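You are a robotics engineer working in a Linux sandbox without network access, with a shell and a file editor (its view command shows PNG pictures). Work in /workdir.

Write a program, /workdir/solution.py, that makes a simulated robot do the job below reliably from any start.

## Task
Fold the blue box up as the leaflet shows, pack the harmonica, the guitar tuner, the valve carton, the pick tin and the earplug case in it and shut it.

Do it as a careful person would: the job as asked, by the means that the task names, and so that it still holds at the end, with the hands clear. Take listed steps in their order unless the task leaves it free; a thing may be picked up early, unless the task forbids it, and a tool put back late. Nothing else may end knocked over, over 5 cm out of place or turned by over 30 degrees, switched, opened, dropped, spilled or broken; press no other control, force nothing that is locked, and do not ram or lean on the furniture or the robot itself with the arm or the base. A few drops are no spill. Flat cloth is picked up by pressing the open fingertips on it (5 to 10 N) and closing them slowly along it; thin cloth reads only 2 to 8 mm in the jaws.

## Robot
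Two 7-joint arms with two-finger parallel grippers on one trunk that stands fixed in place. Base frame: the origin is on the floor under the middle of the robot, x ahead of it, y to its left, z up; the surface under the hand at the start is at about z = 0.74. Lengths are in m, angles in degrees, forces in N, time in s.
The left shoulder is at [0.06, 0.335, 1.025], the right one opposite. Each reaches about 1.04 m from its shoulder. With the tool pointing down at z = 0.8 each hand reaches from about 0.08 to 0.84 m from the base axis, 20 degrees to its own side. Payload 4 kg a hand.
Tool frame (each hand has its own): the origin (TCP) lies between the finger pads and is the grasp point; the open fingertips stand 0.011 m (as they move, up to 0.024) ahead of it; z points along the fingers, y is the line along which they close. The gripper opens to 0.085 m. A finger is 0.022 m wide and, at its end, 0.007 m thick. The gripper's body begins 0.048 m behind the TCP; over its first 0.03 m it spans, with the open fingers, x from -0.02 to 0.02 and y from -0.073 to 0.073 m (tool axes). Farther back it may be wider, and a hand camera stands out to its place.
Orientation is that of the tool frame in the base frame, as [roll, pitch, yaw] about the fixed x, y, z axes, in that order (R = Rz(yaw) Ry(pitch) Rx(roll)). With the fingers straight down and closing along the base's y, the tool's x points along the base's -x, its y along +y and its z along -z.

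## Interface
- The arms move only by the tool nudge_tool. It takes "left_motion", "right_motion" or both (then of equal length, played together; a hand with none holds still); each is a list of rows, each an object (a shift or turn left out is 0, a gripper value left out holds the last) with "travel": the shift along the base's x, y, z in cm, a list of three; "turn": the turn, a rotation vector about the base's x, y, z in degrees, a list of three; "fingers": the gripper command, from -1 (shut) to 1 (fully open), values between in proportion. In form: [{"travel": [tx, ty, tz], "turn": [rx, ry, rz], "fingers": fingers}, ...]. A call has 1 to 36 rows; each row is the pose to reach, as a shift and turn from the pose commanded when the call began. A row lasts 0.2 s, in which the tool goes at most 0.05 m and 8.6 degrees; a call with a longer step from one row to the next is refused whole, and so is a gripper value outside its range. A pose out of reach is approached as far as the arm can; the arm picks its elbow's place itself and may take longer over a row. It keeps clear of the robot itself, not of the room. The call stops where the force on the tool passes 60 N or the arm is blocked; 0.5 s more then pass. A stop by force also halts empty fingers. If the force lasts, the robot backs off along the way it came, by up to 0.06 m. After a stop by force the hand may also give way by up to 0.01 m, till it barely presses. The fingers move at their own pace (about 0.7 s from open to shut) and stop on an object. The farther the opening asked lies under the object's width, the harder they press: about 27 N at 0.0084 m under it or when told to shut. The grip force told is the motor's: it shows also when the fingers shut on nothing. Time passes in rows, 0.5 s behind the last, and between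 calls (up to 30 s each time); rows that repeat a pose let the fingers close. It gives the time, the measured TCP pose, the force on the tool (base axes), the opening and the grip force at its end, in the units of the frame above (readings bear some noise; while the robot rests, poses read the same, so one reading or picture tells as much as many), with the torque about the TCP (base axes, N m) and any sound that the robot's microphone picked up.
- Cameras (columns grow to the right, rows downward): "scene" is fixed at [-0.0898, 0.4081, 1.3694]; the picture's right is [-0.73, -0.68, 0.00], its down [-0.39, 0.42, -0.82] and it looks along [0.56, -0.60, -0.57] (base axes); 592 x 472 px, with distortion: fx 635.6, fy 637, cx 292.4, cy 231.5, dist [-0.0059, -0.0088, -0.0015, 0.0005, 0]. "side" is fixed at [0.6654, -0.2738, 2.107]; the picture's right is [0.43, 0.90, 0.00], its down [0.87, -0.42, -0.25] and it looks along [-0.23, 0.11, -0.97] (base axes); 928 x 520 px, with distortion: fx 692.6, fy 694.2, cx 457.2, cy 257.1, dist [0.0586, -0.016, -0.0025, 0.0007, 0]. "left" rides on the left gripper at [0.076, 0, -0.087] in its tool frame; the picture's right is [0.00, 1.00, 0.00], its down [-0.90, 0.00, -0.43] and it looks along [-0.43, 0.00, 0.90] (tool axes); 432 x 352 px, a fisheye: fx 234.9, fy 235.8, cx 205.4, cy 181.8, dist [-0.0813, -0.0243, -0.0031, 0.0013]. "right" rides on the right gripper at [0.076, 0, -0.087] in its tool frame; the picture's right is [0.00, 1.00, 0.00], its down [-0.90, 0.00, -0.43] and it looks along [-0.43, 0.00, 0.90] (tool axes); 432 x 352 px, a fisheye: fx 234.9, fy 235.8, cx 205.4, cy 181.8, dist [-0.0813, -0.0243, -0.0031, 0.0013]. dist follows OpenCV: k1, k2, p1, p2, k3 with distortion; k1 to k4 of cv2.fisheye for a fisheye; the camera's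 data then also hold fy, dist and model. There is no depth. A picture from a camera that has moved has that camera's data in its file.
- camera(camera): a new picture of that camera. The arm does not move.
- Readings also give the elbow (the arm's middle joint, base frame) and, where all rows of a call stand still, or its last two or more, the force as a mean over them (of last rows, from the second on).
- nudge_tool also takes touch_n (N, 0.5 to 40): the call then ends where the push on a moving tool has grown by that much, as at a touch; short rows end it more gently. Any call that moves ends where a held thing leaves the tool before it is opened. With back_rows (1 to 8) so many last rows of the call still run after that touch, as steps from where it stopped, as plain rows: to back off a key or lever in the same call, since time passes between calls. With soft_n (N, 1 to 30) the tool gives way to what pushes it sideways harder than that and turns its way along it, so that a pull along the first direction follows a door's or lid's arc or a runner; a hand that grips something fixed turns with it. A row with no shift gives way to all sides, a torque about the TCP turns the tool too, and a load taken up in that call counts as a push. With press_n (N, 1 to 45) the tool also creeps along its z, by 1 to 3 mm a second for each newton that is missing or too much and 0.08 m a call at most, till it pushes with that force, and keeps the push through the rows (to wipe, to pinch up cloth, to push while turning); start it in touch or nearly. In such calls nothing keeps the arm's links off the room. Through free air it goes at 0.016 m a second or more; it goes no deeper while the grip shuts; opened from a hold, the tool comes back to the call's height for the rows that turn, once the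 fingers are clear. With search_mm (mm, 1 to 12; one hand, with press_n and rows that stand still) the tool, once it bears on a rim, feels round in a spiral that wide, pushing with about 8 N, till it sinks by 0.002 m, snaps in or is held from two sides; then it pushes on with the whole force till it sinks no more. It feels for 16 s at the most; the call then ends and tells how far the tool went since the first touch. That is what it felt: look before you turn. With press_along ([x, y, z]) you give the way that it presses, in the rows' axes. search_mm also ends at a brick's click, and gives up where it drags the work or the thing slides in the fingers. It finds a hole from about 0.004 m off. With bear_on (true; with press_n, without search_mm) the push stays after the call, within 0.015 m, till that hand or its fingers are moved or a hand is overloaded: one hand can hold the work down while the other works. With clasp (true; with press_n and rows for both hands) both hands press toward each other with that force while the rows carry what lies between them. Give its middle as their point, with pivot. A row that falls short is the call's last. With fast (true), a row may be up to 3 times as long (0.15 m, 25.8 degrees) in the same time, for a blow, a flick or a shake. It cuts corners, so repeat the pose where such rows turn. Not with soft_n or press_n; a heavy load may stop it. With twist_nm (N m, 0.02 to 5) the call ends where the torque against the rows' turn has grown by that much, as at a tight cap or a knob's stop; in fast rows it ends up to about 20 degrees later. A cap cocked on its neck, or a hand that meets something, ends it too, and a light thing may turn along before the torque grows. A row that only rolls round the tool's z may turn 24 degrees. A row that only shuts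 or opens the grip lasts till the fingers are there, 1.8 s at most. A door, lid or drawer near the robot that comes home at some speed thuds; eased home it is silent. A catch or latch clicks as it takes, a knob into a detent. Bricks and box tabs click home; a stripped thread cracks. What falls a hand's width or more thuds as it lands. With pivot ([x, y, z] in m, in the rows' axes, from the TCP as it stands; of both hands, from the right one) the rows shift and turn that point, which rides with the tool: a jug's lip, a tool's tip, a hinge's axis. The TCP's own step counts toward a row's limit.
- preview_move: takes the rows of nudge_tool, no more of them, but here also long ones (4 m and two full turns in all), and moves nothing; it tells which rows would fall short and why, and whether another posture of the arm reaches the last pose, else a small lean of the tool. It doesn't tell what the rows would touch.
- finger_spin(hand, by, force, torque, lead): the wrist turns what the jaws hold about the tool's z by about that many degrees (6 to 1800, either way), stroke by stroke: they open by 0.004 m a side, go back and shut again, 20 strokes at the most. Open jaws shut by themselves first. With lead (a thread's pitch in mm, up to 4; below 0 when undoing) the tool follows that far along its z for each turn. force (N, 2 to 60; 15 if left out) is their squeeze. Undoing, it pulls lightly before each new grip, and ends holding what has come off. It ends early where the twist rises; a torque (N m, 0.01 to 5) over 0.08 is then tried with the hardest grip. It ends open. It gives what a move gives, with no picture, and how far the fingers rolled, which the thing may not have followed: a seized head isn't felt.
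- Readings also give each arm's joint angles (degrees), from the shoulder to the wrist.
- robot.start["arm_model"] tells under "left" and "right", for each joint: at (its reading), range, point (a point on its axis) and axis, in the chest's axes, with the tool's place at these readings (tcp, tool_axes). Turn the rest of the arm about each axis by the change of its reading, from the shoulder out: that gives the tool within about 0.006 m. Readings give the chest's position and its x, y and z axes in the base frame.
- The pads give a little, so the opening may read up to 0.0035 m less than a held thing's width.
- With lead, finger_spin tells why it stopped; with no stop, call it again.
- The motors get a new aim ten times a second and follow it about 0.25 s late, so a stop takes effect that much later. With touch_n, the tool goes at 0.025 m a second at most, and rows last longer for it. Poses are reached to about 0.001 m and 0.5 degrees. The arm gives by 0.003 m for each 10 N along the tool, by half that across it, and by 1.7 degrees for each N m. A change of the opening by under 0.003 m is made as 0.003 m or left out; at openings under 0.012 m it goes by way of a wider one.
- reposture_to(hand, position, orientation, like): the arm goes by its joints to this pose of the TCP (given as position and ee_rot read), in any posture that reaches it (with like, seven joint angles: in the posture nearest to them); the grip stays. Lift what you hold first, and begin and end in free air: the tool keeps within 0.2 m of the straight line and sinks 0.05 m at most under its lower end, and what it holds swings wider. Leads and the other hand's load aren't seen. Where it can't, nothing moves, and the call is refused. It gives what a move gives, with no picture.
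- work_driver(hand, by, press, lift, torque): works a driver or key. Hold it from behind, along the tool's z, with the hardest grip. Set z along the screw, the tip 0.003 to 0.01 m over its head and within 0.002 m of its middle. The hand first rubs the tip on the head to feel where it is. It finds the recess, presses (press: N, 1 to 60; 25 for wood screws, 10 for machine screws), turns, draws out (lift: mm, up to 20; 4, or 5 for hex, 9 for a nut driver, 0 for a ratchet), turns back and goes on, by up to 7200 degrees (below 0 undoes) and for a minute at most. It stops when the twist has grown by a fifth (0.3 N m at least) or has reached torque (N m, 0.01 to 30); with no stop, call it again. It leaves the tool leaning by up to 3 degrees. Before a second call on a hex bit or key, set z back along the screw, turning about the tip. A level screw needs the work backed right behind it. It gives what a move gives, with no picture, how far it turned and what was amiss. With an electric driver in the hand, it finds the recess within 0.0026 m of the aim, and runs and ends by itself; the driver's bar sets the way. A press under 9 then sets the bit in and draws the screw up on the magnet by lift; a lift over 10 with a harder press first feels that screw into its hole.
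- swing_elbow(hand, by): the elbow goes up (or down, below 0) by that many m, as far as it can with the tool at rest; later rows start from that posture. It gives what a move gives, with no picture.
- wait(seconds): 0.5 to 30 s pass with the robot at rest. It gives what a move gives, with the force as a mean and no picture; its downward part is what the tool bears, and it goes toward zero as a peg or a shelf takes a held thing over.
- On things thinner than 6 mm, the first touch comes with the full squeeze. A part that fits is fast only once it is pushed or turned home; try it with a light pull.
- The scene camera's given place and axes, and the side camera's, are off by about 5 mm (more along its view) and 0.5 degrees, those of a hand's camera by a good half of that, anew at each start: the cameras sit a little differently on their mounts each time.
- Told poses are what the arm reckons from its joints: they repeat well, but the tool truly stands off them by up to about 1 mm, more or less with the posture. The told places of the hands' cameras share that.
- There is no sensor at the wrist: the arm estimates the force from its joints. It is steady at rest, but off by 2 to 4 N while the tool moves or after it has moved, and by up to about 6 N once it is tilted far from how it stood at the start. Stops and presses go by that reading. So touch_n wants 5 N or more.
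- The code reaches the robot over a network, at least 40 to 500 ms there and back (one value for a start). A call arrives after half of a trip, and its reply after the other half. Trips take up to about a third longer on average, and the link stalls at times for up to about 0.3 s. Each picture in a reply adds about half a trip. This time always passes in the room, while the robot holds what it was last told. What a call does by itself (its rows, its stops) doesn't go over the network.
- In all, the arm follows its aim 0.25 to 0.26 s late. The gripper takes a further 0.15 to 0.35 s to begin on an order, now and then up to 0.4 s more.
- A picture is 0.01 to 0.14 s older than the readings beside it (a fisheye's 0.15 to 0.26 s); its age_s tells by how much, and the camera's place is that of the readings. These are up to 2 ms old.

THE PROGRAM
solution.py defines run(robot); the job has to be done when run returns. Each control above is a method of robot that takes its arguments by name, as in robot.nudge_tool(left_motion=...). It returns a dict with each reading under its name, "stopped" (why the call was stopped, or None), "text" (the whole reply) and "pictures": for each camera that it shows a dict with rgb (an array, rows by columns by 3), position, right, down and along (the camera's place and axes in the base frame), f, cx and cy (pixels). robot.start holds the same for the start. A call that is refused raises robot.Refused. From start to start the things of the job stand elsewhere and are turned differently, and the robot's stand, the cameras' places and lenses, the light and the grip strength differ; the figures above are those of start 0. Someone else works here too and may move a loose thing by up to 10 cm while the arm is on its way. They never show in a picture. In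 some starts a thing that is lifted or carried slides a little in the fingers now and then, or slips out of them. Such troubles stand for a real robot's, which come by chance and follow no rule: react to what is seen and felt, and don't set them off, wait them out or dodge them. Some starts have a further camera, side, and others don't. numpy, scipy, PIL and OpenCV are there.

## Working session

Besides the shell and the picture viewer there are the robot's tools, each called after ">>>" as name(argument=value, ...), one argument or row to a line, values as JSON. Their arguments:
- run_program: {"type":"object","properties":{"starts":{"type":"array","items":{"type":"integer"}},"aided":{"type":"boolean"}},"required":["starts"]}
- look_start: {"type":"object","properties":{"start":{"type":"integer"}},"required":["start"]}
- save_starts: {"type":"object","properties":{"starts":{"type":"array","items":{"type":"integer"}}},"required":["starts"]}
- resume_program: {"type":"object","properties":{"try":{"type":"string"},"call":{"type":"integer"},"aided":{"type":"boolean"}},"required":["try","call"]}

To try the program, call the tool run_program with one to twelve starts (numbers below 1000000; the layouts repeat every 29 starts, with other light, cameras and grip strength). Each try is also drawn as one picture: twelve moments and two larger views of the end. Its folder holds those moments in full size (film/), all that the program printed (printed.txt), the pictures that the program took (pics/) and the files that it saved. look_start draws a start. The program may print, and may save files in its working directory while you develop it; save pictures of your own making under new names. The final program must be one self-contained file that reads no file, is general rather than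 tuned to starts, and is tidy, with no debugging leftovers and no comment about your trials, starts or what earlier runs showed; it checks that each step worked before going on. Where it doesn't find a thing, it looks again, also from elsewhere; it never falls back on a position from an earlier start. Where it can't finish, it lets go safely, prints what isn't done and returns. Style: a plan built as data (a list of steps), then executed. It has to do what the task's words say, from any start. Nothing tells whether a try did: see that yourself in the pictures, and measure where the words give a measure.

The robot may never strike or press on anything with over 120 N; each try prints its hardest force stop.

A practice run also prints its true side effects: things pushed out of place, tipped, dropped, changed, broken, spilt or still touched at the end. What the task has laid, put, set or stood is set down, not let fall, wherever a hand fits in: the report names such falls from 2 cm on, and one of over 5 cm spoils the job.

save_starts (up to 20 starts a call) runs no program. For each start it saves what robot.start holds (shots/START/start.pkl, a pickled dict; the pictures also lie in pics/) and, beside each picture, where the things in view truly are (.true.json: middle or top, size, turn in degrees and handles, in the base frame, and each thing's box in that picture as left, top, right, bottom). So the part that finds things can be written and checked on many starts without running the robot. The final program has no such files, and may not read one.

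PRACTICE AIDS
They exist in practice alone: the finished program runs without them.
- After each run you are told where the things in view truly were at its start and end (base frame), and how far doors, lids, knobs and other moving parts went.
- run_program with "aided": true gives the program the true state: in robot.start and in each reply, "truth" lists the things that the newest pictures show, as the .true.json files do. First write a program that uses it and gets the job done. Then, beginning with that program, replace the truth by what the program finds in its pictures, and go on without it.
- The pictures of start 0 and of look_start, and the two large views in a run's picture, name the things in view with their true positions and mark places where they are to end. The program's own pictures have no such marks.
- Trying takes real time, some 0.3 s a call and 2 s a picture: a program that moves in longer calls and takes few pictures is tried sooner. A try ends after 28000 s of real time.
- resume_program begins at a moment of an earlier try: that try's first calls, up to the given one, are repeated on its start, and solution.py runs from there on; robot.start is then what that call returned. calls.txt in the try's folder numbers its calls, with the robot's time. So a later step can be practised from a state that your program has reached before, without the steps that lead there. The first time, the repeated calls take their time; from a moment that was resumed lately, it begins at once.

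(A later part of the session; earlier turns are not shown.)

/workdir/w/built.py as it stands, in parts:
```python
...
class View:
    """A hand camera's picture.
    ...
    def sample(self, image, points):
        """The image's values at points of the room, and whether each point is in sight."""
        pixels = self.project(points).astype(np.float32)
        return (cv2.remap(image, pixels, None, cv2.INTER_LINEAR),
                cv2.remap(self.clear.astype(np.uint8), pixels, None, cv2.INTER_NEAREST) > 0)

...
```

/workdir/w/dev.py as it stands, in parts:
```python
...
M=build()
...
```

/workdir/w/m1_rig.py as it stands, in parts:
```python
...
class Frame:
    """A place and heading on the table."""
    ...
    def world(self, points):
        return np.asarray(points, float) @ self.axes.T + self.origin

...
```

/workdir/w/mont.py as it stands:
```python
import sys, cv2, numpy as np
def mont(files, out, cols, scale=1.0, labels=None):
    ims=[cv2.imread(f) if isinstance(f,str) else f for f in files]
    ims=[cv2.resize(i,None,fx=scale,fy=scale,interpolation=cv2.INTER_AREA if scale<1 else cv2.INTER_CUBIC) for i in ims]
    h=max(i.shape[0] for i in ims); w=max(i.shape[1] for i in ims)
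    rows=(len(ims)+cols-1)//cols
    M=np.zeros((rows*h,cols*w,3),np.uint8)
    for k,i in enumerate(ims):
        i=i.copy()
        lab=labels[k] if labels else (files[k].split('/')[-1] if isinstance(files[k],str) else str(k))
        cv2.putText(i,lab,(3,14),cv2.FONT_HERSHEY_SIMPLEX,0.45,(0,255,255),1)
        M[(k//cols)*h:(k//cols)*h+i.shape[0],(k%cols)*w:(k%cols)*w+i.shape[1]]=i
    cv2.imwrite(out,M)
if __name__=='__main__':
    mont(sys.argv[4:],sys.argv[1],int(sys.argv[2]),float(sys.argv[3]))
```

>>> run_program(
  starts=[32,38,43,45,47,49,53,48],
  aided=true,
)

```text
start 32: the program ran to its end; ended at 114 s after 67 calls; force stops 0; side effects: none; picture: runs/045_start32/film.png
truly, at the start (base frame, m): blue box middle [0.61, -0.157, 0.741], turned 175.0 degrees; harmonica middle [0.468, 0.066, 0.749], turned -134.0 degrees; blue box inside top [0.609, -0.158, 0.743], turned 175.0 degrees; guitar tuner middle [0.621, 0.099, 0.748], turned -128.0 degrees; valve carton middle [0.402, 0.2, 0.752], turned -173.0 degrees; pick tin middle [0.712, 0.118, 0.749], turned 87.0 degrees; earplug case middle [0.521, 0.247, 0.749], turned 170.0 degrees; blue box right side middle [0.487, -0.146, 0.741], turned to 0.0 degrees (shut 90.0, open 0.0); blue box right front ear middle [0.497, -0.038, 0.741], turned to -0.0 degrees (shut 90.0, open 0.0); blue box right back ear middle [0.478, -0.253, 0.741], turned to 0.0 degrees (shut 90.0, open 0.0); folded orange t-shirt middle [0.513, 0.441, 0.771], turned -89.0 degrees; blue box front wall middle [0.619, -0.049, 0.741], turned to -0.0 degrees (shut 90.0, open 0.0); blue box back wall middle [0.6, -0.264, 0.741], turned to -0.0 degrees (shut 90.0, open 0.0); blue box wall top middle [0.622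, -0.019, 0.741], turned to -0.0 degrees (shut 90.0, open 0.0); folded orange t-shirt middle [0.523, 0.445, 0.75], turned -91.0 degrees; blue box inner wall middle [0.624, 0.01, 0.741], turned to -0.0 degrees (shut 90.0, open 0.0)
truly, at the end (base frame, m): blue box middle [0.61, -0.157, 0.741], turned 175.0 degrees; harmonica middle [0.468, 0.066, 0.749], turned -134.0 degrees; blue box inside top [0.609, -0.158, 0.743], turned 175.0 degrees; guitar tuner middle [0.621, 0.099, 0.748], turned -128.0 degrees; valve carton middle [0.402, 0.2, 0.752], turned -173.0 degrees; pick tin middle [0.712, 0.118, 0.749], turned 87.0 degrees; earplug case middle [0.487, 0.312, 0.749], turned 168.0 degrees; folded orange t-shirt middle [0.513, 0.441, 0.771], turned -89.0 degrees; folded orange t-shirt middle [0.523, 0.445, 0.75], turned -91.0 degrees; blue box inner wall middle [0.624, 0.01, 0.741], turned to -0.0 degrees (shut 90.0, open 0.0); blue box right back ear middle [0.478, -0.253, 0.741], turned to 0.0 degrees (shut 90.0, open 0.0); blue box right side middle [0.487, -0.146, 0.741], turned to 0.0 degrees (shut 90.0, open 0.0); orange t-shirt middle [0.765, 0.395, 0.778], its own corners (two of the hem, then the upper outer ends) [[0.753, 0.376, 0.745], [0.762, 0.427, 0.746], [0.735, 0.483, 0.745], [0.826, 0.345, 0.745]], the middle of its top edge [0.758, 0.42, 0.813], 18% lying open; blue box wall top middle [0.622, -0.019, 0.741], turned to -0.0 degrees (shut 90.0, open 0.0); blue box right front ear middle [0.497, -0.038, 0.741], turned to -0.0 degrees (shut 90.0, open 0.0); card tray middle [0.765, 0.405, 0.762], turned -90.0 degrees
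truly, parts that move: blue box right side turns from 90 (shut) to 0 (open) degrees: 0 at the start, 0 to 0 on the way, 0 at the end; blue box right front ear turns from 90 (shut) to 0 (open) degrees: -0 at the start, -0 to -0 on the way, -0 at the end; blue box right back ear turns from 90 (shut) to 0 (open) degrees: 0 at the start, 0 to 0 on the way, 0 at the end; blue box front wall turns from 90 (shut) to 0 (open) degrees: -0 at the start, -0 to -0 on the way, -0 at the end; blue box back wall turns from 90 (shut) to 0 (open) degrees: -0 at the start, -0 to -0 on the way, -0 at the end; blue box wall top turns from 90 (shut) to 0 (open) degrees: -0 at the start, -0 to -0 on the way, -0 at the end; blue box inner wall turns from 90 (shut) to 0 (open) degrees: -0 at the start, -0 to -0 on the way, -0 at the end; blue box left side turns from 90 (shut) to 0 (open) degrees: 0 at the start, 0 to 0 on the way, 0 at the end
box err [ 0.1 -1.1  0. ] 0.16851973867528613 {'left': array([ 1.2,  3.8,  1. , -0.3,  0.1, -0.2,  0. ]), 'right': array([ 3.6,  3.4, -5.7, -0.2,  0.2,  0.1,  0.5])}
harmonica [0. 0. 0.]
guitar tuner [0. 0. 0.]
valve carton [0. 0. 0.]
pick tin [0. 0. 0.]
earplug case [-34.  65.   0.]

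start 38: the program ran to its end; ended at 121 s after 67 calls; force stops 1, the hardest at 65 N; side effects: none; picture: runs/045_start38/film.png
truly, at the start (base frame, m): blue box middle [0.423, -0.178, 0.741], turned 154.0 degrees; harmonica middle [0.334, 0.234, 0.749], turned 53.0 degrees; blue box inside top [0.422, -0.179, 0.743], turned 154.0 degrees; guitar tuner middle [0.436, 0.252, 0.748], turned 101.0 degrees; valve carton middle [0.459, 0.086, 0.752], turned 12.0 degrees; pick tin middle [0.557, 0.087, 0.749], turned -94.0 degrees; earplug case middle [0.513, 0.181, 0.749], turned 91.0 degrees; blue box left side middle [0.534, -0.231, 0.741], turned to 0.0 degrees (shut 90.0, open 0.0); blue box left front ear middle [0.58, -0.134, 0.741], turned to -0.0 degrees (shut 90.0, open 0.0); blue box front wall middle [0.47, -0.08, 0.741], turned to -0.0 degrees (shut 90.0, open 0.0); blue box wall top middle [0.483, -0.053, 0.741], turned to -0.0 degrees (shut 90.0, open 0.0); blue box inner wall middle [0.495, -0.027, 0.741], turned to -0.0 degrees (shut 90.0, open 0.0); blue box left back ear middle [0.487, -0.328, 0.741], turned to 0.0 degrees (shut 90.0, open 0.0); blue box back wall middle [0.376, -0.276, 0.741], turned to -0.0 degrees (shut 90.0, open 0.0); blue box right side middle [0.312, -0.125, 0.741], turned to 0.0 degrees (shut 90.0, open 0.0); blue box right front ear middle [0.358, -0.028, 0.741], turned to -0.0 degrees (shut 90.0, open 0.0)
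truly, at the end (base frame, m): blue box middle [0.423, -0.178, 0.741], turned 154.0 degrees; harmonica middle [0.334, 0.234, 0.749], turned 53.0 degrees; blue box inside top [0.422, -0.179, 0.743], turned 154.0 degrees; guitar tuner middle [0.436, 0.252, 0.748], turned 101.0 degrees; valve carton middle [0.459, 0.086, 0.752], turned 12.0 degrees; pick tin middle [0.557, 0.087, 0.749], turned -94.0 degrees; earplug case middle [0.513, 0.181, 0.749], turned 91.0 degrees; blue box inner wall middle [0.495, -0.027, 0.741], turned to -0.0 degrees (shut 90.0, open 0.0); blue box wall top middle [0.483, -0.053, 0.741], turned to -0.0 degrees (shut 90.0, open 0.0); blue box right front ear middle [0.358, -0.028, 0.741], turned to -0.0 degrees (shut 90.0, open 0.0); blue box left side middle [0.534, -0.231, 0.741], turned to 0.0 degrees (shut 90.0, open 0.0); blue box front wall middle [0.47, -0.08, 0.741], turned to -0.0 degrees (shut 90.0, open 0.0); blue box back wall middle [0.376, -0.276, 0.741], turned to -0.0 degrees (shut 90.0, open 0.0); blue box left back ear middle [0.487, -0.328, 0.741], turned to 0.0 degrees (shut 90.0, open 0.0); blue box left front ear middle [0.58, -0.134, 0.741], turned to -0.0 degrees (shut 90.0, open 0.0); orange t-shirt middle [0.665, 0.444, 0.778], its own corners (two of the hem, then the upper outer ends) [[0.653, 0.425, 0.745], [0.662, 0.477, 0.746], [0.636, 0.533, 0.745], [0.726, 0.395, 0.745]], the middle of its top edge [0.658, 0.47, 0.813], 18% lying open
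truly, parts that move: blue box left side turns from 90 (shut) to 0 (open) degrees: 0 at the start, 0 to 0 on the way, 0 at the end; blue box left front ear turns from 90 (shut) to 0 (open) degrees: -0 at the start, -0 to -0 on the way, -0 at the end; blue box front wall turns from 90 (shut) to 0 (open) degrees: -0 at the start, -0 to -0 on the way, -0 at the end; blue box wall top turns from 90 (shut) to 0 (open) degrees: -0 at the start, -0 to -0 on the way, -0 at the end; blue box inner wall turns from 90 (shut) to 0 (open) degrees: -0 at the start, -0 to -0 on the way, -0 at the end; blue box left back ear turns from 90 (shut) to 0 (open) degrees: 0 at the start, 0 to 0 on the way, 0 at the end; blue box back wall turns from 90 (shut) to 0 (open) degrees: -0 at the start, -0 to -0 on the way, -0 at the end; blue box right side turns from 90 (shut) to 0 (open) degrees: 0 at the start, 0 to 0 on the way, 0 at the end
20  L[ 10.3 -51.1 222.7] F[ 2 -8  4] box[-5.   2.5]-0  left hand out of reach, approached as far as the arm can: row 11 (row 11: the arm would meet the other arm; sh
calib out of reach
26  L[ -9.9 -87.4 195.5] F[-15 -19  -4] box[-5.   2.5]-0  left hand out of reach, approached as far as the arm can: row 17 (row 17: the arm would meet the other arm; sh
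calib out of reach
29  L[  0.9 -87.9 170. ] F[-3 -1  0] box[-5.   2.5]-0  the left wrist leant on something, up to 16 N stopped in row 6 (left hand): the force on the tool passed its limit at 65 N (the readings are from after the 
calib stopped in row 6 (left hand): the force on the tool passed its limit at 65 N (the readings are from after the stop) (hand on the other arm); the commanded pose is now the measured one
box err [ 0.4 -0.5  0. ] 0.09192177275687641 {'left': array([ 1.9, -0.4, -1.6,  0. ,  0.1, -0. ,  0.2]), 'right': array([ 2.2,  1.6,  0.5, -0.1,  0.1, -0.1,  0.3])}
harmonica [0. 0. 0.]
guitar tuner [0. 0. 0.]
valve carton [0. 0. 0.]
pick tin [0. 0. 0.]
earplug case [0. 0. 0.]

start 43: the program ran to its end; ended at 114 s after 67 calls; force stops 0; side effects: none; picture: runs/045_start43/film.png
truly, at the start (base frame, m): blue box middle [0.398, -0.215, 0.741], turned -155.0 degrees; harmonica middle [0.313, 0.054, 0.749], turned 176.0 degrees; blue box inside top [0.399, -0.217, 0.743], turned -155.0 degrees; guitar tuner middle [0.578, 0.119, 0.748], turned -63.0 degrees; valve carton middle [0.429, 0.05, 0.752], turned 146.0 degrees; pick tin middle [0.517, 0.024, 0.749], turned 87.0 degrees; earplug case middle [0.384, 0.274, 0.749], turned -109.0 degrees; orange t-shirt middle [0.615, 0.395, 0.778], its own corners (two of the hem, then the upper outer ends) [[0.603, 0.376, 0.745], [0.612, 0.427, 0.746], [0.585, 0.483, 0.745], [0.676, 0.345, 0.745]], the middle of its top edge [0.608, 0.42, 0.813], 18% lying open; card tray middle [0.615, 0.405, 0.762], turned -90.0 degrees; blue box left side middle [0.51, -0.163, 0.741], turned to 0.0 degrees (shut 90.0, open 0.0); blue box front wall middle [0.352, -0.117, 0.741], turned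 to -0.0 degrees (shut 90.0, open 0.0); blue box left front ear middle [0.464, -0.066, 0.741], turned to -0.0 degrees (shut 90.0, open 0.0); blue box wall top middle [0.34, -0.09, 0.741], turned to -0.0 degrees (shut 90.0, open 0.0); folded orange t-shirt middle [0.363, 0.44, 0.771], turned -89.0 degrees; blue box inner wall middle [0.327, -0.063, 0.741], turned to -0.0 degrees (shut 90.0, open 0.0); blue box back wall middle [0.444, -0.313, 0.741], turned to -0.0 degrees (shut 90.0, open 0.0)
truly, at the end (base frame, m): blue box middle [0.398, -0.215, 0.741], turned -155.0 degrees; harmonica middle [0.313, 0.054, 0.749], turned 176.0 degrees; blue box inside top [0.399, -0.217, 0.743], turned -155.0 degrees; guitar tuner middle [0.578, 0.119, 0.748], turned -63.0 degrees; valve carton middle [0.429, 0.05, 0.752], turned 146.0 degrees; pick tin middle [0.517, 0.024, 0.749], turned 87.0 degrees; earplug case middle [0.384, 0.274, 0.749], turned -109.0 degrees; folded orange t-shirt middle [0.363, 0.44, 0.771], turned -89.0 degrees; folded orange t-shirt middle [0.373, 0.445, 0.75], turned -91.0 degrees; orange t-shirt middle [0.615, 0.395, 0.778], its own corners (two of the hem, then the upper outer ends) [[0.603, 0.376, 0.745], [0.612, 0.427, 0.746], [0.585, 0.483, 0.745], [0.676, 0.345, 0.745]], the middle of its top edge [0.608, 0.42, 0.813], 18% lying open; card tray middle [0.615, 0.405, 0.762], turned -90.0 degrees; blue box left side middle [0.51, -0.163, 0.741], turned to 0.0 degrees (shut 90.0, open 0.0); blue box left back ear middle [0.555, -0.26, 0.741], turned to 0.0 degrees (shut 90.0, open 0.0); blue box back wall middle [0.444, -0.313, 0.741], turned to -0.0 degrees (shut 90.0, open 0.0); box leaflet middle [0.705, -0.285, 0.873], turned -77.0 degrees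; blue box left front ear middle [0.464, -0.066, 0.741], turned to -0.0 degrees (shut 90.0, open 0.0)
truly, parts that move: blue box left side turns from 90 (shut) to 0 (open) degrees: 0 at the start, 0 to 0 on the way, 0 at the end; blue box front wall turns from 90 (shut) to 0 (open) degrees: -0 at the start, -0 to -0 on the way, -0 at the end; blue box left front ear turns from 90 (shut) to 0 (open) degrees: -0 at the start, -0 to -0 on the way, -0 at the end; blue box wall top turns from 90 (shut) to 0 (open) degrees: -0 at the start, -0 to -0 on the way, -0 at the end; blue box inner wall turns from 90 (shut) to 0 (open) degrees: -0 at the start, -0 to -0 on the way, -0 at the end; blue box back wall turns from 90 (shut) to 0 (open) degrees: -0 at the start, -0 to -0 on the way, -0 at the end; blue box left back ear turns from 90 (shut) to 0 (open) degrees: 0 at the start, 0 to 0 on the way, 0 at the end; blue box left lid wing turns from 90 (shut) to 0 (open) degrees: 0 at the start, 0 to 0 on the way, 0 at the end
box err [-0. -0.  0.] -0.12127332591830964 {'left': array([ 1.1,  1.1,  0.6, -0.2,  0. ,  0.2,  0.2]), 'right': array([ 0.6,  0. , -5. ,  0.1,  0.1, -0. ,  0.6])}
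harmonica [0. 0. 0.]
guitar tuner [0. 0. 0.]
valve carton [0. 0. 0.]
pick tin [0. 0. 0.]
earplug case [0. 0. 0.]

start 45: the program ran to its end; ended at 120 s after 67 calls; force stops 0; side effects: none; picture: runs/045_start45/film.png
truly, at the start (base frame, m): blue box middle [0.452, -0.141, 0.741], turned 175.0 degrees; harmonica middle [0.365, 0.084, 0.749], turned -163.0 degrees; blue box inside top [0.452, -0.143, 0.743], turned 175.0 degrees; guitar tuner middle [0.367, 0.184, 0.748], turned 153.0 degrees; valve carton middle [0.613, 0.078, 0.752], turned -66.0 degrees; pick tin middle [0.542, 0.18, 0.749], turned 6.0 degrees; earplug case middle [0.411, 0.296, 0.749], turned -144.0 degrees; blue box left side middle [0.575, -0.153, 0.741], turned to 0.0 degrees (shut 90.0, open 0.0); box leaflet middle [0.718, -0.233, 0.873], turned -90.0 degrees; blue box left back ear middle [0.564, -0.26, 0.741], turned to 0.0 degrees (shut 90.0, open 0.0); blue box left front ear middle [0.585, -0.046, 0.741], turned to -0.0 degrees (shut 90.0, open 0.0); blue box back wall middle [0.442, -0.249, 0.741], turned to -0.0 degrees (shut 90.0, open 0.0); blue box front wall middle [0.463, -0.034, 0.741], turned to -0.0 degrees (shut 90.0, open 0.0); blue box wall top middle [0.466, -0.004, 0.741], turned to -0.0 degrees (shut 90.0, open 0.0); blue box inner wall middle [0.468, 0.025, 0.741], turned to -0.0 degrees (shut 90.0, open 0.0); blue box right side middle [0.33, -0.13, 0.741], turned to 0.0 degrees (shut 90.0, open 0.0)
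truly, at the end (base frame, m): blue box middle [0.452, -0.141, 0.741], turned 175.0 degrees; harmonica middle [0.365, 0.084, 0.749], turned -163.0 degrees; blue box inside top [0.452, -0.143, 0.743], turned 175.0 degrees; guitar tuner middle [0.367, 0.184, 0.748], turned 153.0 degrees; valve carton middle [0.613, 0.078, 0.752], turned -66.0 degrees; pick tin middle [0.542, 0.18, 0.749], turned 6.0 degrees; earplug case middle [0.411, 0.296, 0.749], turned -144.0 degrees; folded orange t-shirt middle [0.413, 0.49, 0.771], turned -89.0 degrees; folded orange t-shirt middle [0.423, 0.495, 0.75], turned -91.0 degrees; blue box back wall middle [0.442, -0.249, 0.741], turned to -0.0 degrees (shut 90.0, open 0.0); blue box left back ear middle [0.564, -0.26, 0.741], turned to 0.0 degrees (shut 90.0, open 0.0); blue box inner wall middle [0.468, 0.025, 0.741], turned to -0.0 degrees (shut 90.0, open 0.0); orange t-shirt middle [0.665, 0.445, 0.778], its own corners (two of the hem, then the upper outer ends) [[0.653, 0.426, 0.745], [0.662, 0.477, 0.746], [0.635, 0.533, 0.745], [0.726, 0.395, 0.745]], the middle of its top edge [0.658, 0.47, 0.813], 18% lying open; blue box left side middle [0.575, -0.153, 0.741], turned to 0.0 degrees (shut 90.0, open 0.0); box leaflet middle [0.718, -0.233, 0.873], turned -90.0 degrees; blue box lid middle [0.432, -0.352, 0.741], turned to 0.0 degrees (shut 90.0, open 0.0)
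truly, parts that move: blue box left side turns from 90 (shut) to 0 (open) degrees: 0 at the start, 0 to 0 on the way, 0 at the end; blue box left back ear turns from 90 (shut) to 0 (open) degrees: 0 at the start, 0 to 0 on the way, 0 at the end; blue box left front ear turns from 90 (shut) to 0 (open) degrees: -0 at the start, -0 to -0 on the way, -0 at the end; blue box back wall turns from 90 (shut) to 0 (open) degrees: -0 at the start, -0 to -0 on the way, -0 at the end; blue box front wall turns from 90 (shut) to 0 (open) degrees: -0 at the start, -0 to -0 on the way, -0 at the end; blue box wall top turns from 90 (shut) to 0 (open) degrees: -0 at the start, -0 to -0 on the way, -0 at the end; blue box inner wall turns from 90 (shut) to 0 (open) degrees: -0 at the start, -0 to -0 on the way, -0 at the end; blue box right side turns from 90 (shut) to 0 (open) degrees: 0 at the start, 0 to 0 on the way, 0 at the end
box err [-0.8 -0.9  0. ] -0.033672708654307826 {'left': array([ 1.6, -0.8, -0. ,  0.1,  0.1,  0.1,  0.4]), 'right': array([ 2.4,  2.5,  1.6, -0.2,  0.2, -0.1,  0.2])}
harmonica [0. 0. 0.]
guitar tuner [0. 0. 0.]
valve carton [0. 0. 0.]
pick tin [0. 0. 0.]
earplug case [0. 0. 0.]

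start 47: the program ran to its end; ended at 108 s after 67 calls; force stops 0; side effects: none; picture: runs/045_start47/film.png
truly, at the start (base frame, m): blue box middle [0.597, -0.16, 0.741], turned -174.0 degrees; harmonica middle [0.409, 0.067, 0.749], turned -107.0 degrees; blue box inside top [0.598, -0.161, 0.743], turned -174.0 degrees; guitar tuner middle [0.695, 0.081, 0.748], turned -40.0 degrees; valve carton middle [0.571, 0.193, 0.752], turned 35.0 degrees; pick tin middle [0.499, 0.092, 0.749], turned 106.0 degrees; earplug case middle [0.465, 0.255, 0.749], turned 116.0 degrees; folded orange t-shirt middle [0.513, 0.44, 0.771], turned -89.0 degrees; blue box right front ear middle [0.464, -0.065, 0.741], turned to -0.0 degrees (shut 90.0, open 0.0); blue box right side middle [0.475, -0.172, 0.741], turned to 0.0 degrees (shut 90.0, open 0.0); folded orange t-shirt middle [0.523, 0.444, 0.75], turned -91.0 degrees; blue box inner wall middle [0.581, 0.007, 0.741], turned to -0.0 degrees (shut 90.0, open 0.0); blue box wall top middle [0.584, -0.022, 0.741], turned to -0.0 degrees (shut 90.0, open 0.0); blue box front wall middle [0.587, -0.052, 0.741], turned to -0.0 degrees (shut 90.0, open 0.0); blue box right back ear middle [0.486, -0.279, 0.741], turned to 0.0 degrees (shut 90.0, open 0.0); orange t-shirt middle [0.765, 0.394, 0.778], its own corners (two of the hem, then the upper outer ends) [[0.753, 0.375, 0.745], [0.762, 0.427, 0.746], [0.736, 0.483, 0.745], [0.826, 0.345, 0.745]], the middle of its top edge [0.758, 0.42, 0.813], 18% lying open
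truly, at the end (base frame, m): blue box middle [0.597, -0.16, 0.741], turned -174.0 degrees; harmonica middle [0.409, 0.067, 0.749], turned -107.0 degrees; blue box inside top [0.598, -0.161, 0.743], turned -174.0 degrees; guitar tuner middle [0.695, 0.081, 0.748], turned -40.0 degrees; valve carton middle [0.571, 0.193, 0.752], turned 35.0 degrees; pick tin middle [0.499, 0.092, 0.749], turned 106.0 degrees; earplug case middle [0.465, 0.255, 0.749], turned 116.0 degrees; folded orange t-shirt middle [0.513, 0.44, 0.771], turned -89.0 degrees; folded orange t-shirt middle [0.523, 0.444, 0.75], turned -91.0 degrees; blue box right back ear middle [0.486, -0.279, 0.741], turned to 0.0 degrees (shut 90.0, open 0.0); blue box right side middle [0.475, -0.172, 0.741], turned to 0.0 degrees (shut 90.0, open 0.0); blue box inner wall middle [0.581, 0.007, 0.741], turned to -0.0 degrees (shut 90.0, open 0.0); blue box back wall middle [0.608, -0.267, 0.741], turned to -0.0 degrees (shut 90.0, open 0.0); blue box wall top middle [0.584, -0.022, 0.741], turned to -0.0 degrees (shut 90.0, open 0.0); blue box right lid wing middle [0.507, -0.384, 0.741], turned to 0.0 degrees (shut 90.0, open 0.0); blue box right front ear middle [0.464, -0.065, 0.741], turned to -0.0 degrees (shut 90.0, open 0.0)
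truly, parts that move: blue box right front ear turns from 90 (shut) to 0 (open) degrees: -0 at the start, -0 to -0 on the way, -0 at the end; blue box right side turns from 90 (shut) to 0 (open) degrees: 0 at the start, 0 to 0 on the way, 0 at the end; blue box inner wall turns from 90 (shut) to 0 (open) degrees: -0 at the start, -0 to -0 on the way, -0 at the end; blue box wall top turns from 90 (shut) to 0 (open) degrees: -0 at the start, -0 to -0 on the way, -0 at the end; blue box front wall turns from 90 (shut) to 0 (open) degrees: -0 at the start, -0 to -0 on the way, -0 at the end; blue box right back ear turns from 90 (shut) to 0 (open) degrees: 0 at the start, 0 to 0 on the way, 0 at the end; blue box back wall turns from 90 (shut) to 0 (open) degrees: -0 at the start, -0 to -0 on the way, -0 at the end; blue box right lid wing turns from 90 (shut) to 0 (open) degrees: 0 at the start, 0 to 0 on the way, 0 at the end
box err [-0.5 -0.1  0. ] -0.003443245232119807 {'left': array([-0.3,  0.4, -3.2, -0. , -0. ,  0. ,  0.5]), 'right': array([ 1.4,  2.2,  2.1, -0.2,  0. , -0. ,  0.5])}
harmonica [0. 0. 0.]
guitar tuner [0. 0. 0.]
valve carton [0. 0. 0.]
pick tin [0. 0. 0.]
earplug case [0. 0. 0.]

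start 49: the program ran to its end; ended at 117 s after 67 calls; force stops 0; side effects: none; picture: runs/045_start49/film.png
truly, at the start (base frame, m): blue box middle [0.378, -0.122, 0.741], turned -176.0 degrees; harmonica middle [0.367, 0.153, 0.749], turned 164.0 degrees; blue box inside top [0.378, -0.124, 0.743], turned -176.0 degrees; guitar tuner middle [0.503, 0.256, 0.748], turned 122.0 degrees; valve carton middle [0.512, 0.111, 0.752], turned 33.0 degrees; pick tin middle [0.296, 0.363, 0.749], turned 67.0 degrees; earplug case middle [0.305, 0.284, 0.749], turned -142.0 degrees; orange t-shirt middle [0.615, 0.495, 0.778], its own corners (two of the hem, then the upper outer ends) [[0.603, 0.476, 0.745], [0.612, 0.527, 0.746], [0.585, 0.583, 0.745], [0.676, 0.445, 0.745]], the middle of its top edge [0.608, 0.52, 0.813], 18% lying open; blue box front wall middle [0.37, -0.014, 0.741], turned to -0.0 degrees (shut 90.0, open 0.0); blue box wall top middle [0.368, 0.015, 0.741], turned to -0.0 degrees (shut 90.0, open 0.0); card tray middle [0.615, 0.505, 0.762], turned -90.0 degrees; blue box inner wall middle [0.366, 0.045, 0.741], turned to -0.0 degrees (shut 90.0, open 0.0); blue box left front ear middle [0.493, -0.007, 0.741], turned to -0.0 degrees (shut 90.0, open 0.0); folded orange t-shirt middle [0.363, 0.54, 0.771], turned -89.0 degrees; blue box right front ear middle [0.248, -0.024, 0.741], turned to -0.0 degrees (shut 90.0, open 0.0); folded orange t-shirt middle [0.373, 0.545, 0.75], turned -91.0 degrees
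truly, at the end (base frame, m): blue box middle [0.378, -0.122, 0.741], turned -176.0 degrees; harmonica middle [0.367, 0.153, 0.749], turned 164.0 degrees; blue box inside top [0.378, -0.124, 0.743], turned -176.0 degrees; guitar tuner middle [0.503, 0.256, 0.748], turned 122.0 degrees; valve carton middle [0.512, 0.111, 0.752], turned 33.0 degrees; pick tin middle [0.296, 0.363, 0.749], turned 67.0 degrees; earplug case middle [0.352, 0.242, 0.749], turned -142.0 degrees; blue box inner wall middle [0.366, 0.045, 0.741], turned to -0.0 degrees (shut 90.0, open 0.0); folded orange t-shirt middle [0.363, 0.54, 0.771], turned -89.0 degrees; blue box left back ear middle [0.508, -0.221, 0.741], turned to 0.0 degrees (shut 90.0, open 0.0); folded orange t-shirt middle [0.373, 0.545, 0.75], turned -91.0 degrees; blue box wall top middle [0.368, 0.015, 0.741], turned to -0.0 degrees (shut 90.0, open 0.0); blue box back wall middle [0.385, -0.23, 0.741], turned to -0.0 degrees (shut 90.0, open 0.0); blue box left lid wing middle [0.505, -0.329, 0.741], turned to 0.0 degrees (shut 90.0, open 0.0); box leaflet middle [0.702, -0.166, 0.873], turned -106.0 degrees; blue box left side middle [0.501, -0.114, 0.741], turned to 0.0 degrees (shut 90.0, open 0.0)
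truly, parts that move: blue box front wall turns from 90 (shut) to 0 (open) degrees: -0 at the start, -0 to -0 on the way, -0 at the end; blue box wall top turns from 90 (shut) to 0 (open) degrees: -0 at the start, -0 to -0 on the way, -0 at the end; blue box inner wall turns from 90 (shut) to 0 (open) degrees: -0 at the start, -0 to -0 on the way, -0 at the end; blue box left front ear turns from 90 (shut) to 0 (open) degrees: -0 at the start, -0 to -0 on the way, -0 at the end; blue box right front ear turns from 90 (shut) to 0 (open) degrees: -0 at the start, -0 to -0 on the way, -0 at the end; blue box left side turns from 90 (shut) to 0 (open) degrees: 0 at the start, 0 to 0 on the way, 0 at the end; blue box right side turns from 90 (shut) to 0 (open) degrees: 0 at the start, 0 to 0 on the way, 0 at the end; blue box back wall turns from 90 (shut) to 0 (open) degrees: -0 at the start, -0 to -0 on the way, -0 at the end
box err [-0.8  0.2  0. ] -0.025365208038465425 {'left': array([  0. ,   1. , -11.1,   0.1,  -0. ,   0.1,   0.7]), 'right': array([ 2.3,  0.4, -3.7, -0. ,  0.2,  0.1,  0.4])}
harmonica [0. 0. 0.]
guitar tuner [0. 0. 0.]
valve carton [0. 0. 0.]
pick tin [0. 0. 0.]
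earplug case [ 47. -42.   0.]

start 53: the program ran to its end; ended at 102 s after 67 calls; force stops 0; side effects: none; picture: runs/045_start53/film.png
truly, at the start (base frame, m): blue box middle [0.558, -0.347, 0.741], turned 166.0 degrees; harmonica middle [0.445, -0.094, 0.749], turned 64.0 degrees; blue box inside top [0.558, -0.349, 0.743], turned 166.0 degrees; guitar tuner middle [0.681, -0.041, 0.748], turned -62.0 degrees; valve carton middle [0.569, 0.078, 0.752], turned 134.0 degrees; pick tin middle [0.744, 0.072, 0.749], turned 3.0 degrees; earplug case middle [0.456, 0.049, 0.749], turned -134.0 degrees; blue box back wall middle [0.531, -0.452, 0.741], turned to -0.0 degrees (shut 90.0, open 0.0); blue box left back ear middle [0.651, -0.482, 0.741], turned to 0.0 degrees (shut 90.0, open 0.0); blue box left side middle [0.677, -0.378, 0.741], turned to 0.0 degrees (shut 90.0, open 0.0); blue box lid middle [0.506, -0.552, 0.741], turned to 0.0 degrees (shut 90.0, open 0.0); blue box right back ear middle [0.412, -0.421, 0.741], turned to 0.0 degrees (shut 90.0, open 0.0); blue box front wall middle [0.585, -0.242, 0.741], turned to -0.0 degrees (shut 90.0, open 0.0); blue box right side middle [0.439, -0.317, 0.741], turned to 0.0 degrees (shut 90.0, open 0.0); blue box left lid wing middle [0.614, -0.583, 0.741], turned to 0.0 degrees (shut 90.0, open 0.0); blue box left front ear middle [0.704, -0.273, 0.741], turned to -0.0 degrees (shut 90.0, open 0.0)
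truly, at the end (base frame, m): blue box middle [0.558, -0.347, 0.741], turned 166.0 degrees; harmonica middle [0.445, -0.094, 0.749], turned 64.0 degrees; blue box inside top [0.558, -0.349, 0.743], turned 166.0 degrees; guitar tuner middle [0.681, -0.041, 0.748], turned -62.0 degrees; valve carton middle [0.569, 0.078, 0.752], turned 134.0 degrees; pick tin middle [0.744, 0.072, 0.749], turned 3.0 degrees; earplug case middle [0.456, 0.049, 0.749], turned -134.0 degrees; blue box right front ear middle [0.466, -0.212, 0.741], turned to -0.0 degrees (shut 90.0, open 0.0); blue box inner wall middle [0.6, -0.185, 0.741], turned to -0.0 degrees (shut 90.0, open 0.0); blue box right side middle [0.439, -0.317, 0.741], turned to 0.0 degrees (shut 90.0, open 0.0); blue box front wall middle [0.585, -0.242, 0.741], turned to -0.0 degrees (shut 90.0, open 0.0); blue box wall top middle [0.592, -0.213, 0.741], turned to -0.0 degrees (shut 90.0, open 0.0); blue box right back ear middle [0.412, -0.421, 0.741], turned to 0.0 degrees (shut 90.0, open 0.0); blue box back wall middle [0.531, -0.452, 0.741], turned to -0.0 degrees (shut 90.0, open 0.0); blue box left front ear middle [0.704, -0.273, 0.741], turned to -0.0 degrees (shut 90.0, open 0.0); folded orange t-shirt middle [0.513, 0.391, 0.771], turned -89.0 degrees
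truly, parts that move: blue box back wall turns from 90 (shut) to 0 (open) degrees: -0 at the start, -0 to -0 on the way, -0 at the end; blue box left back ear turns from 90 (shut) to 0 (open) degrees: 0 at the start, 0 to 0 on the way, 0 at the end; blue box left side turns from 90 (shut) to 0 (open) degrees: 0 at the start, 0 to 0 on the way, 0 at the end; blue box lid turns from 90 (shut) to 0 (open) degrees: 0 at the start, 0 to 0 on the way, 0 at the end; blue box right back ear turns from 90 (shut) to 0 (open) degrees: 0 at the start, 0 to 0 on the way, 0 at the end; blue box front wall turns from 90 (shut) to 0 (open) degrees: -0 at the start, -0 to -0 on the way, -0 at the end; blue box right side turns from 90 (shut) to 0 (open) degrees: 0 at the start, 0 to 0 on the way, 0 at the end; blue box left lid wing turns from 90 (shut) to 0 (open) degrees: 0 at the start, 0 to 0 on the way, 0 at the end
20  L[  90.7 -175.8  218.2] F[  7 -17   1] box[-4.9 -4.5]1  left hand out of reach, approached as far as the arm can: row 11 (row 11: the arm would meet the other arm; sh
calib out of reach
23  L[  90.9 -174.8  218.6] F[  7 -17   1] box[-4.9 -4.5]1  left hand out of reach, approached as far as the arm can: row 2 (row 2: the arm would meet the other arm; shor
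calib out of reach
26  L[  90.9 -175.   218.4] F[  7 -17   1] box[-4.9 -4.5]1  left hand out of reach, approached as far as the arm can: row 2 (row 2: the arm would meet the other arm; shor
calib out of reach
29  L[  90.8 -175.   218.4] F[  7 -18   1] box[-4.9 -4.5]1  left hand out of reach, approached as far as the arm can: row 2 (row 2: the arm would meet the other arm; shor
calib out of reach
box err [-0.7  0.1  0. ] -0.2308845388565146 {'left': array([ 1.5, -0.4, -0.8,  0. ,  0. ,  0.2,  0.2]), 'right': array([ 3.2, -0. , -3.5,  0.1,  0.3, -0.1,  0.5])}
harmonica [0. 0. 0.]
guitar tuner [0. 0. 0.]
valve carton [0. 0. 0.]
pick tin [0. 0. 0.]
earplug case [0. 0. 0.]

start 48: the program ran to its end; ended at 94 s after 67 calls; force stops 0; side effects: none; picture: runs/045_start48/film.png
truly, at the start (base frame, m): blue box middle [0.561, -0.227, 0.741], turned 177.0 degrees; harmonica middle [0.466, 0.181, 0.749], turned 99.0 degrees; blue box inside top [0.561, -0.229, 0.743], turned 177.0 degrees; guitar tuner middle [0.763, 0.099, 0.748], turned 64.0 degrees; valve carton middle [0.596, 0.031, 0.752], turned 146.0 degrees; pick tin middle [0.578, 0.184, 0.749], turned -24.0 degrees; earplug case middle [0.736, 0.009, 0.749], turned -159.0 degrees; blue box right front ear middle [0.443, -0.115, 0.741], turned to -0.0 degrees (shut 90.0, open 0.0); blue box right side middle [0.438, -0.222, 0.741], turned to 0.0 degrees (shut 90.0, open 0.0); blue box front wall middle [0.566, -0.119, 0.741], turned to -0.0 degrees (shut 90.0, open 0.0); blue box wall top middle [0.567, -0.089, 0.741], turned to -0.0 degrees (shut 90.0, open 0.0); blue box inner wall middle [0.569, -0.06, 0.741], turned to -0.0 degrees (shut 90.0, open 0.0); blue box right back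 ear middle [0.434, -0.329, 0.741], turned to 0.0 degrees (shut 90.0, open 0.0); folded orange t-shirt middle [0.563, 0.44, 0.771], turned -89.0 degrees; blue box back wall middle [0.556, -0.336, 0.741], turned to -0.0 degrees (shut 90.0, open 0.0); folded orange t-shirt middle [0.573, 0.444, 0.75], turned -91.0 degrees
truly, at the end (base frame, m): blue box middle [0.561, -0.227, 0.741], turned 177.0 degrees; harmonica middle [0.466, 0.181, 0.749], turned 99.0 degrees; blue box inside top [0.561, -0.229, 0.743], turned 177.0 degrees; guitar tuner middle [0.763, 0.099, 0.748], turned 64.0 degrees; valve carton middle [0.596, 0.031, 0.752], turned 146.0 degrees; pick tin middle [0.578, 0.184, 0.749], turned -24.0 degrees; earplug case middle [0.736, 0.009, 0.749], turned -159.0 degrees; blue box left front ear middle [0.689, -0.126, 0.741], turned to -0.0 degrees (shut 90.0, open 0.0); blue box inner wall middle [0.569, -0.06, 0.741], turned to -0.0 degrees (shut 90.0, open 0.0); blue box wall top middle [0.567, -0.089, 0.741], turned to -0.0 degrees (shut 90.0, open 0.0); blue box front wall middle [0.566, -0.119, 0.741], turned to -0.0 degrees (shut 90.0, open 0.0); box leaflet middle [0.942, -0.118, 0.873], turned -94.0 degrees; blue box left side middle [0.684, -0.233, 0.741], turned to 0.0 degrees (shut 90.0, open 0.0); blue box right side middle [0.438, -0.222, 0.741], turned to 0.0 degrees (shut 90.0, open 0.0); blue box right back ear middle [0.434, -0.329, 0.741], turned to 0.0 degrees (shut 90.0, open 0.0); blue box right front ear middle [0.443, -0.115, 0.741], turned to -0.0 degrees (shut 90.0, open 0.0)
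truly, parts that move: blue box right front ear turns from 90 (shut) to 0 (open) degrees: -0 at the start, -0 to -0 on the way, -0 at the end; blue box right side turns from 90 (shut) to 0 (open) degrees: 0 at the start, 0 to 0 on the way, 0 at the end; blue box front wall turns from 90 (shut) to 0 (open) degrees: -0 at the start, -0 to -0 on the way, -0 at the end; blue box wall top turns from 90 (shut) to 0 (open) degrees: -0 at the start, -0 to -0 on the way, -0 at the end; blue box inner wall turns from 90 (shut) to 0 (open) degrees: -0 at the start, -0 to -0 on the way, -0 at the end; blue box right back ear turns from 90 (shut) to 0 (open) degrees: 0 at the start, 0 to 0 on the way, 0 at the end; blue box back wall turns from 90 (shut) to 0 (open) degrees: -0 at the start, -0 to -0 on the way, -0 at the end; blue box left side turns from 90 (shut) to 0 (open) degrees: 0 at the start, 0 to 0 on the way, 0 at the end
20  L[ 34.5 -88.2 218.6] F[  1 -17   2] box[-3.7 -4.1]-1  left hand out of reach, approached as far as the arm can: row 13 (row 13: the arm would meet the other arm; sh
calib out of reach
23  L[ 34.8 -88.4 219.1] F[  0 -17   2] box[-3.7 -4.1]-1  left hand out of reach, approached as far as the arm can: row 2 (row 2: the arm would meet the other arm; shor
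calib out of reach
26  L[ 34.9 -88.4 219.1] F[  0 -17   2] box[-3.7 -4.1]-1  left hand out of reach, approached as far as the arm can: row 2 (row 2: the arm would meet the other arm; shor
calib out of reach
29  L[ 34.9 -88.4 219.1] F[  0 -17   2] box[-3.7 -4.1]-1  left hand out of reach, approached as far as the arm can: row 2 (row 2: the arm would meet the other arm; shor
calib out of reach
box err [-0.1  0.6  0. ] -0.08708759774796704 {'left': array([ 2.7,  0.6, -1. , -0. , -0.2,  0.1,  0.2]), 'right': array([ 2.5,  1.1, -6.8,  0. ,  0.1, -0.1,  0.4])}
harmonica [0. 0. 0.]
guitar tuner [0. 0. 0.]
valve carton [0. 0. 0.]
pick tin [0. 0. 0.]
65  L[728.9   6.6  66.9] F[0 2 2] w70.3 box[ 561. -227.]177  left hand out of reach, approached as far as the arm can: row 2 (row 2: joint 4 at its end (1 is at the should
earplug case [0. 0. 0.]
```

```bash
cd /workdir; ls runs/045_start32; cat > w/rec.py <<'E'
import sys,glob,json,time,pickle; sys.path.insert(0,'/workdir/w')
from dev import *
globals().update({k:v for k,v in M.__dict__.items() if not k.startswith('__')})
from mont import mont
def mkview(r,mounts):
    hand,rgb,lens,told,clear,T=r
    c=dict(lens,rgb=rgb,position=told[0]/1000,right=told[1][:,0],down=told[1][:,1],along=told[1][:,2])
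    v=View(c,mounts[hand],[]); v.clear=clear; v.T=T; return v
def load(d):
    rec,mounts,(o,y),T=pickle.load(open(d+'/rec.pkl','rb'))
    return {k:[mkview(r,mounts) for r in rs] for k,rs in rec.items()},Frame(o,y),T
DIRS=sorted(glob.glob('/workdir/runs/045_*'))
def up(im): return np.ascontiguousarray(im[::-1,::-1])
E
cat > w/t1.py <<'E'
from rec import *
ims=[]
for d in DIRS:
    V,box,T=load(d)
    for v in V['items']+[V['harmonica'][0],V['harmonica'][1],V['guitar tuner'][0]]:
        ims.append(v.rgb[:,:,::-1].astype('u1'))
mont(ims[:20]+ims[35:40],'/workdir/w/a.png',5,0.72)
E
cd w; python3 t1.py
```

```text
calls.txt
film
film.png
pics
printed.txt
rec.pkl
solution.py
```

View /workdir/w/a.png

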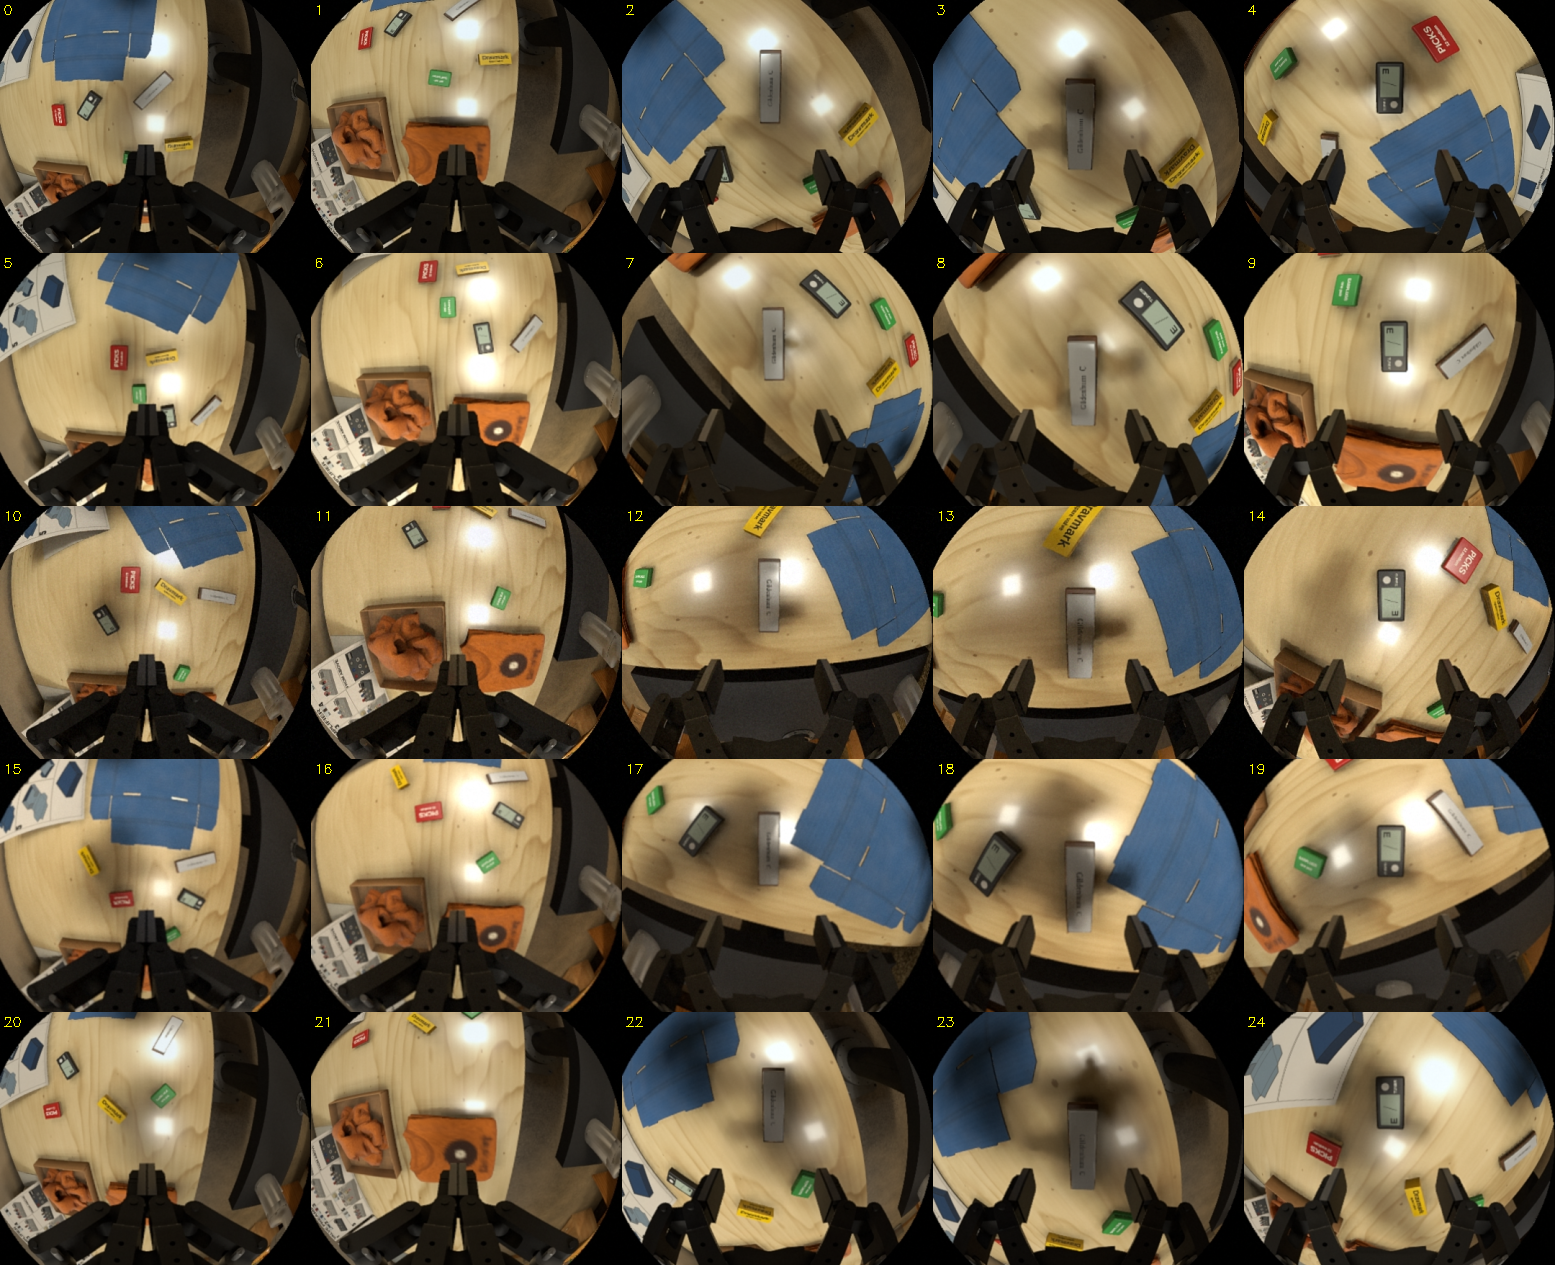

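```bash
cd /workdir/w; cat > t1.py <<'E'
from rec import *
np.set_printoptions(precision=2,suppress=True)
NAMES=('harmonica','guitar tuner','valve carton','pick tin','earplug case')
col={'harmonica':(255,255,255),'guitar tuner':(255,0,255),'valve carton':(0,255,255),'pick tin':(0,0,255),'earplug case':(0,255,0),'wood':(60,120,160),'blue box':(255,120,0),'folded orange t-shirt':(0,140,255),'card tray':(90,90,90)}
plot=np.zeros((560,560,3),'u1'); crops=[]
for d in DIRS:
    V,box,T=load(d); w=[]
    for key,vs in V.items():
      for kk,v in enumerate(vs):
        L=np.log(v.rgb+8); uv=np.dstack([L[...,0]-L[...,1],L[...,2]-L[...,1],L[...,1]])
        warm=v.clear&(v.rgb[...,1]>70)&(v.rgb[...,0]<240)&(uv[...,0]>0.03)&(uv[...,0]<0.4)&(uv[...,1]<-0.12)&(uv[...,1]>-0.7)
        wood=np.median(uv[warm],axis=0); w.append(wood)
        uv-=wood.astype('f4')
        for n,t in v.T.items():
            if n not in col or key in('calib','first') and n in NAMES: continue
            f=Frame(vec(*t['centre'])*1000,t['yaw']); a,b,c=np.array(t['size'])*500
            P=f.world(np.dstack([np.random.uniform(-a+3,a-3,(1,25)),np.random.uniform(-b+3,b-3,(1,25)),np.full((1,25),c)]))
            s,ok=v.sample(uv,P)
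            for u,b_,_ in s[ok]: plot[int(np.clip(280-b_*200,0,559)),int(np.clip(280+u*200,0,559))]=col[n]
            if key==n and kk==0:
                g=np.dstack(np.meshgrid(np.arange(-62,62,.7),np.arange(-32,32,.7),[c])); crops.append(v.sample(v.rgb,f.world(g))[0][:,:,::-1].astype('u1'))
    print(d[-8:],np.mean(w,0),np.std(w,0))
for k in (-1,-.5,0,.5,1): cv2.line(plot,(int(280+k*200),0),(int(280+k*200),559),(50,50,50)); cv2.line(plot,(0,int(280+k*200)),(559,int(280+k*200)),(50,50,50))
mont(crops,'/workdir/w/b.png',5,labels=['']*len(crops)); b=cv2.imread('b.png'); o=np.zeros((max(560,b.shape[0]),560+b.shape[1],3),'u1'); o[:560,:560]=plot; o[:b.shape[0],560:]=b; cv2.imwrite('a.png',o)
E
python3 t1.py
```

```text
_start32 [ 0.14 -0.34  5.04] [0.02 0.01 0.07]
_start38 [ 0.14 -0.35  5.07] [0.01 0.01 0.08]
_start43 [ 0.15 -0.35  5.05] [0.01 0.04 0.08]
_start45 [ 0.15 -0.35  5.09] [0.02 0.04 0.05]
_start47 [ 0.18 -0.39  5.01] [0.02 0.02 0.06]
_start48 [ 0.15 -0.34  5.14] [0.01 0.02 0.05]
_start49 [ 0.16 -0.34  5.  ] [0.01 0.04 0.1 ]
_start53 [ 0.15 -0.34  5.06] [0.02 0.02 0.07]
```

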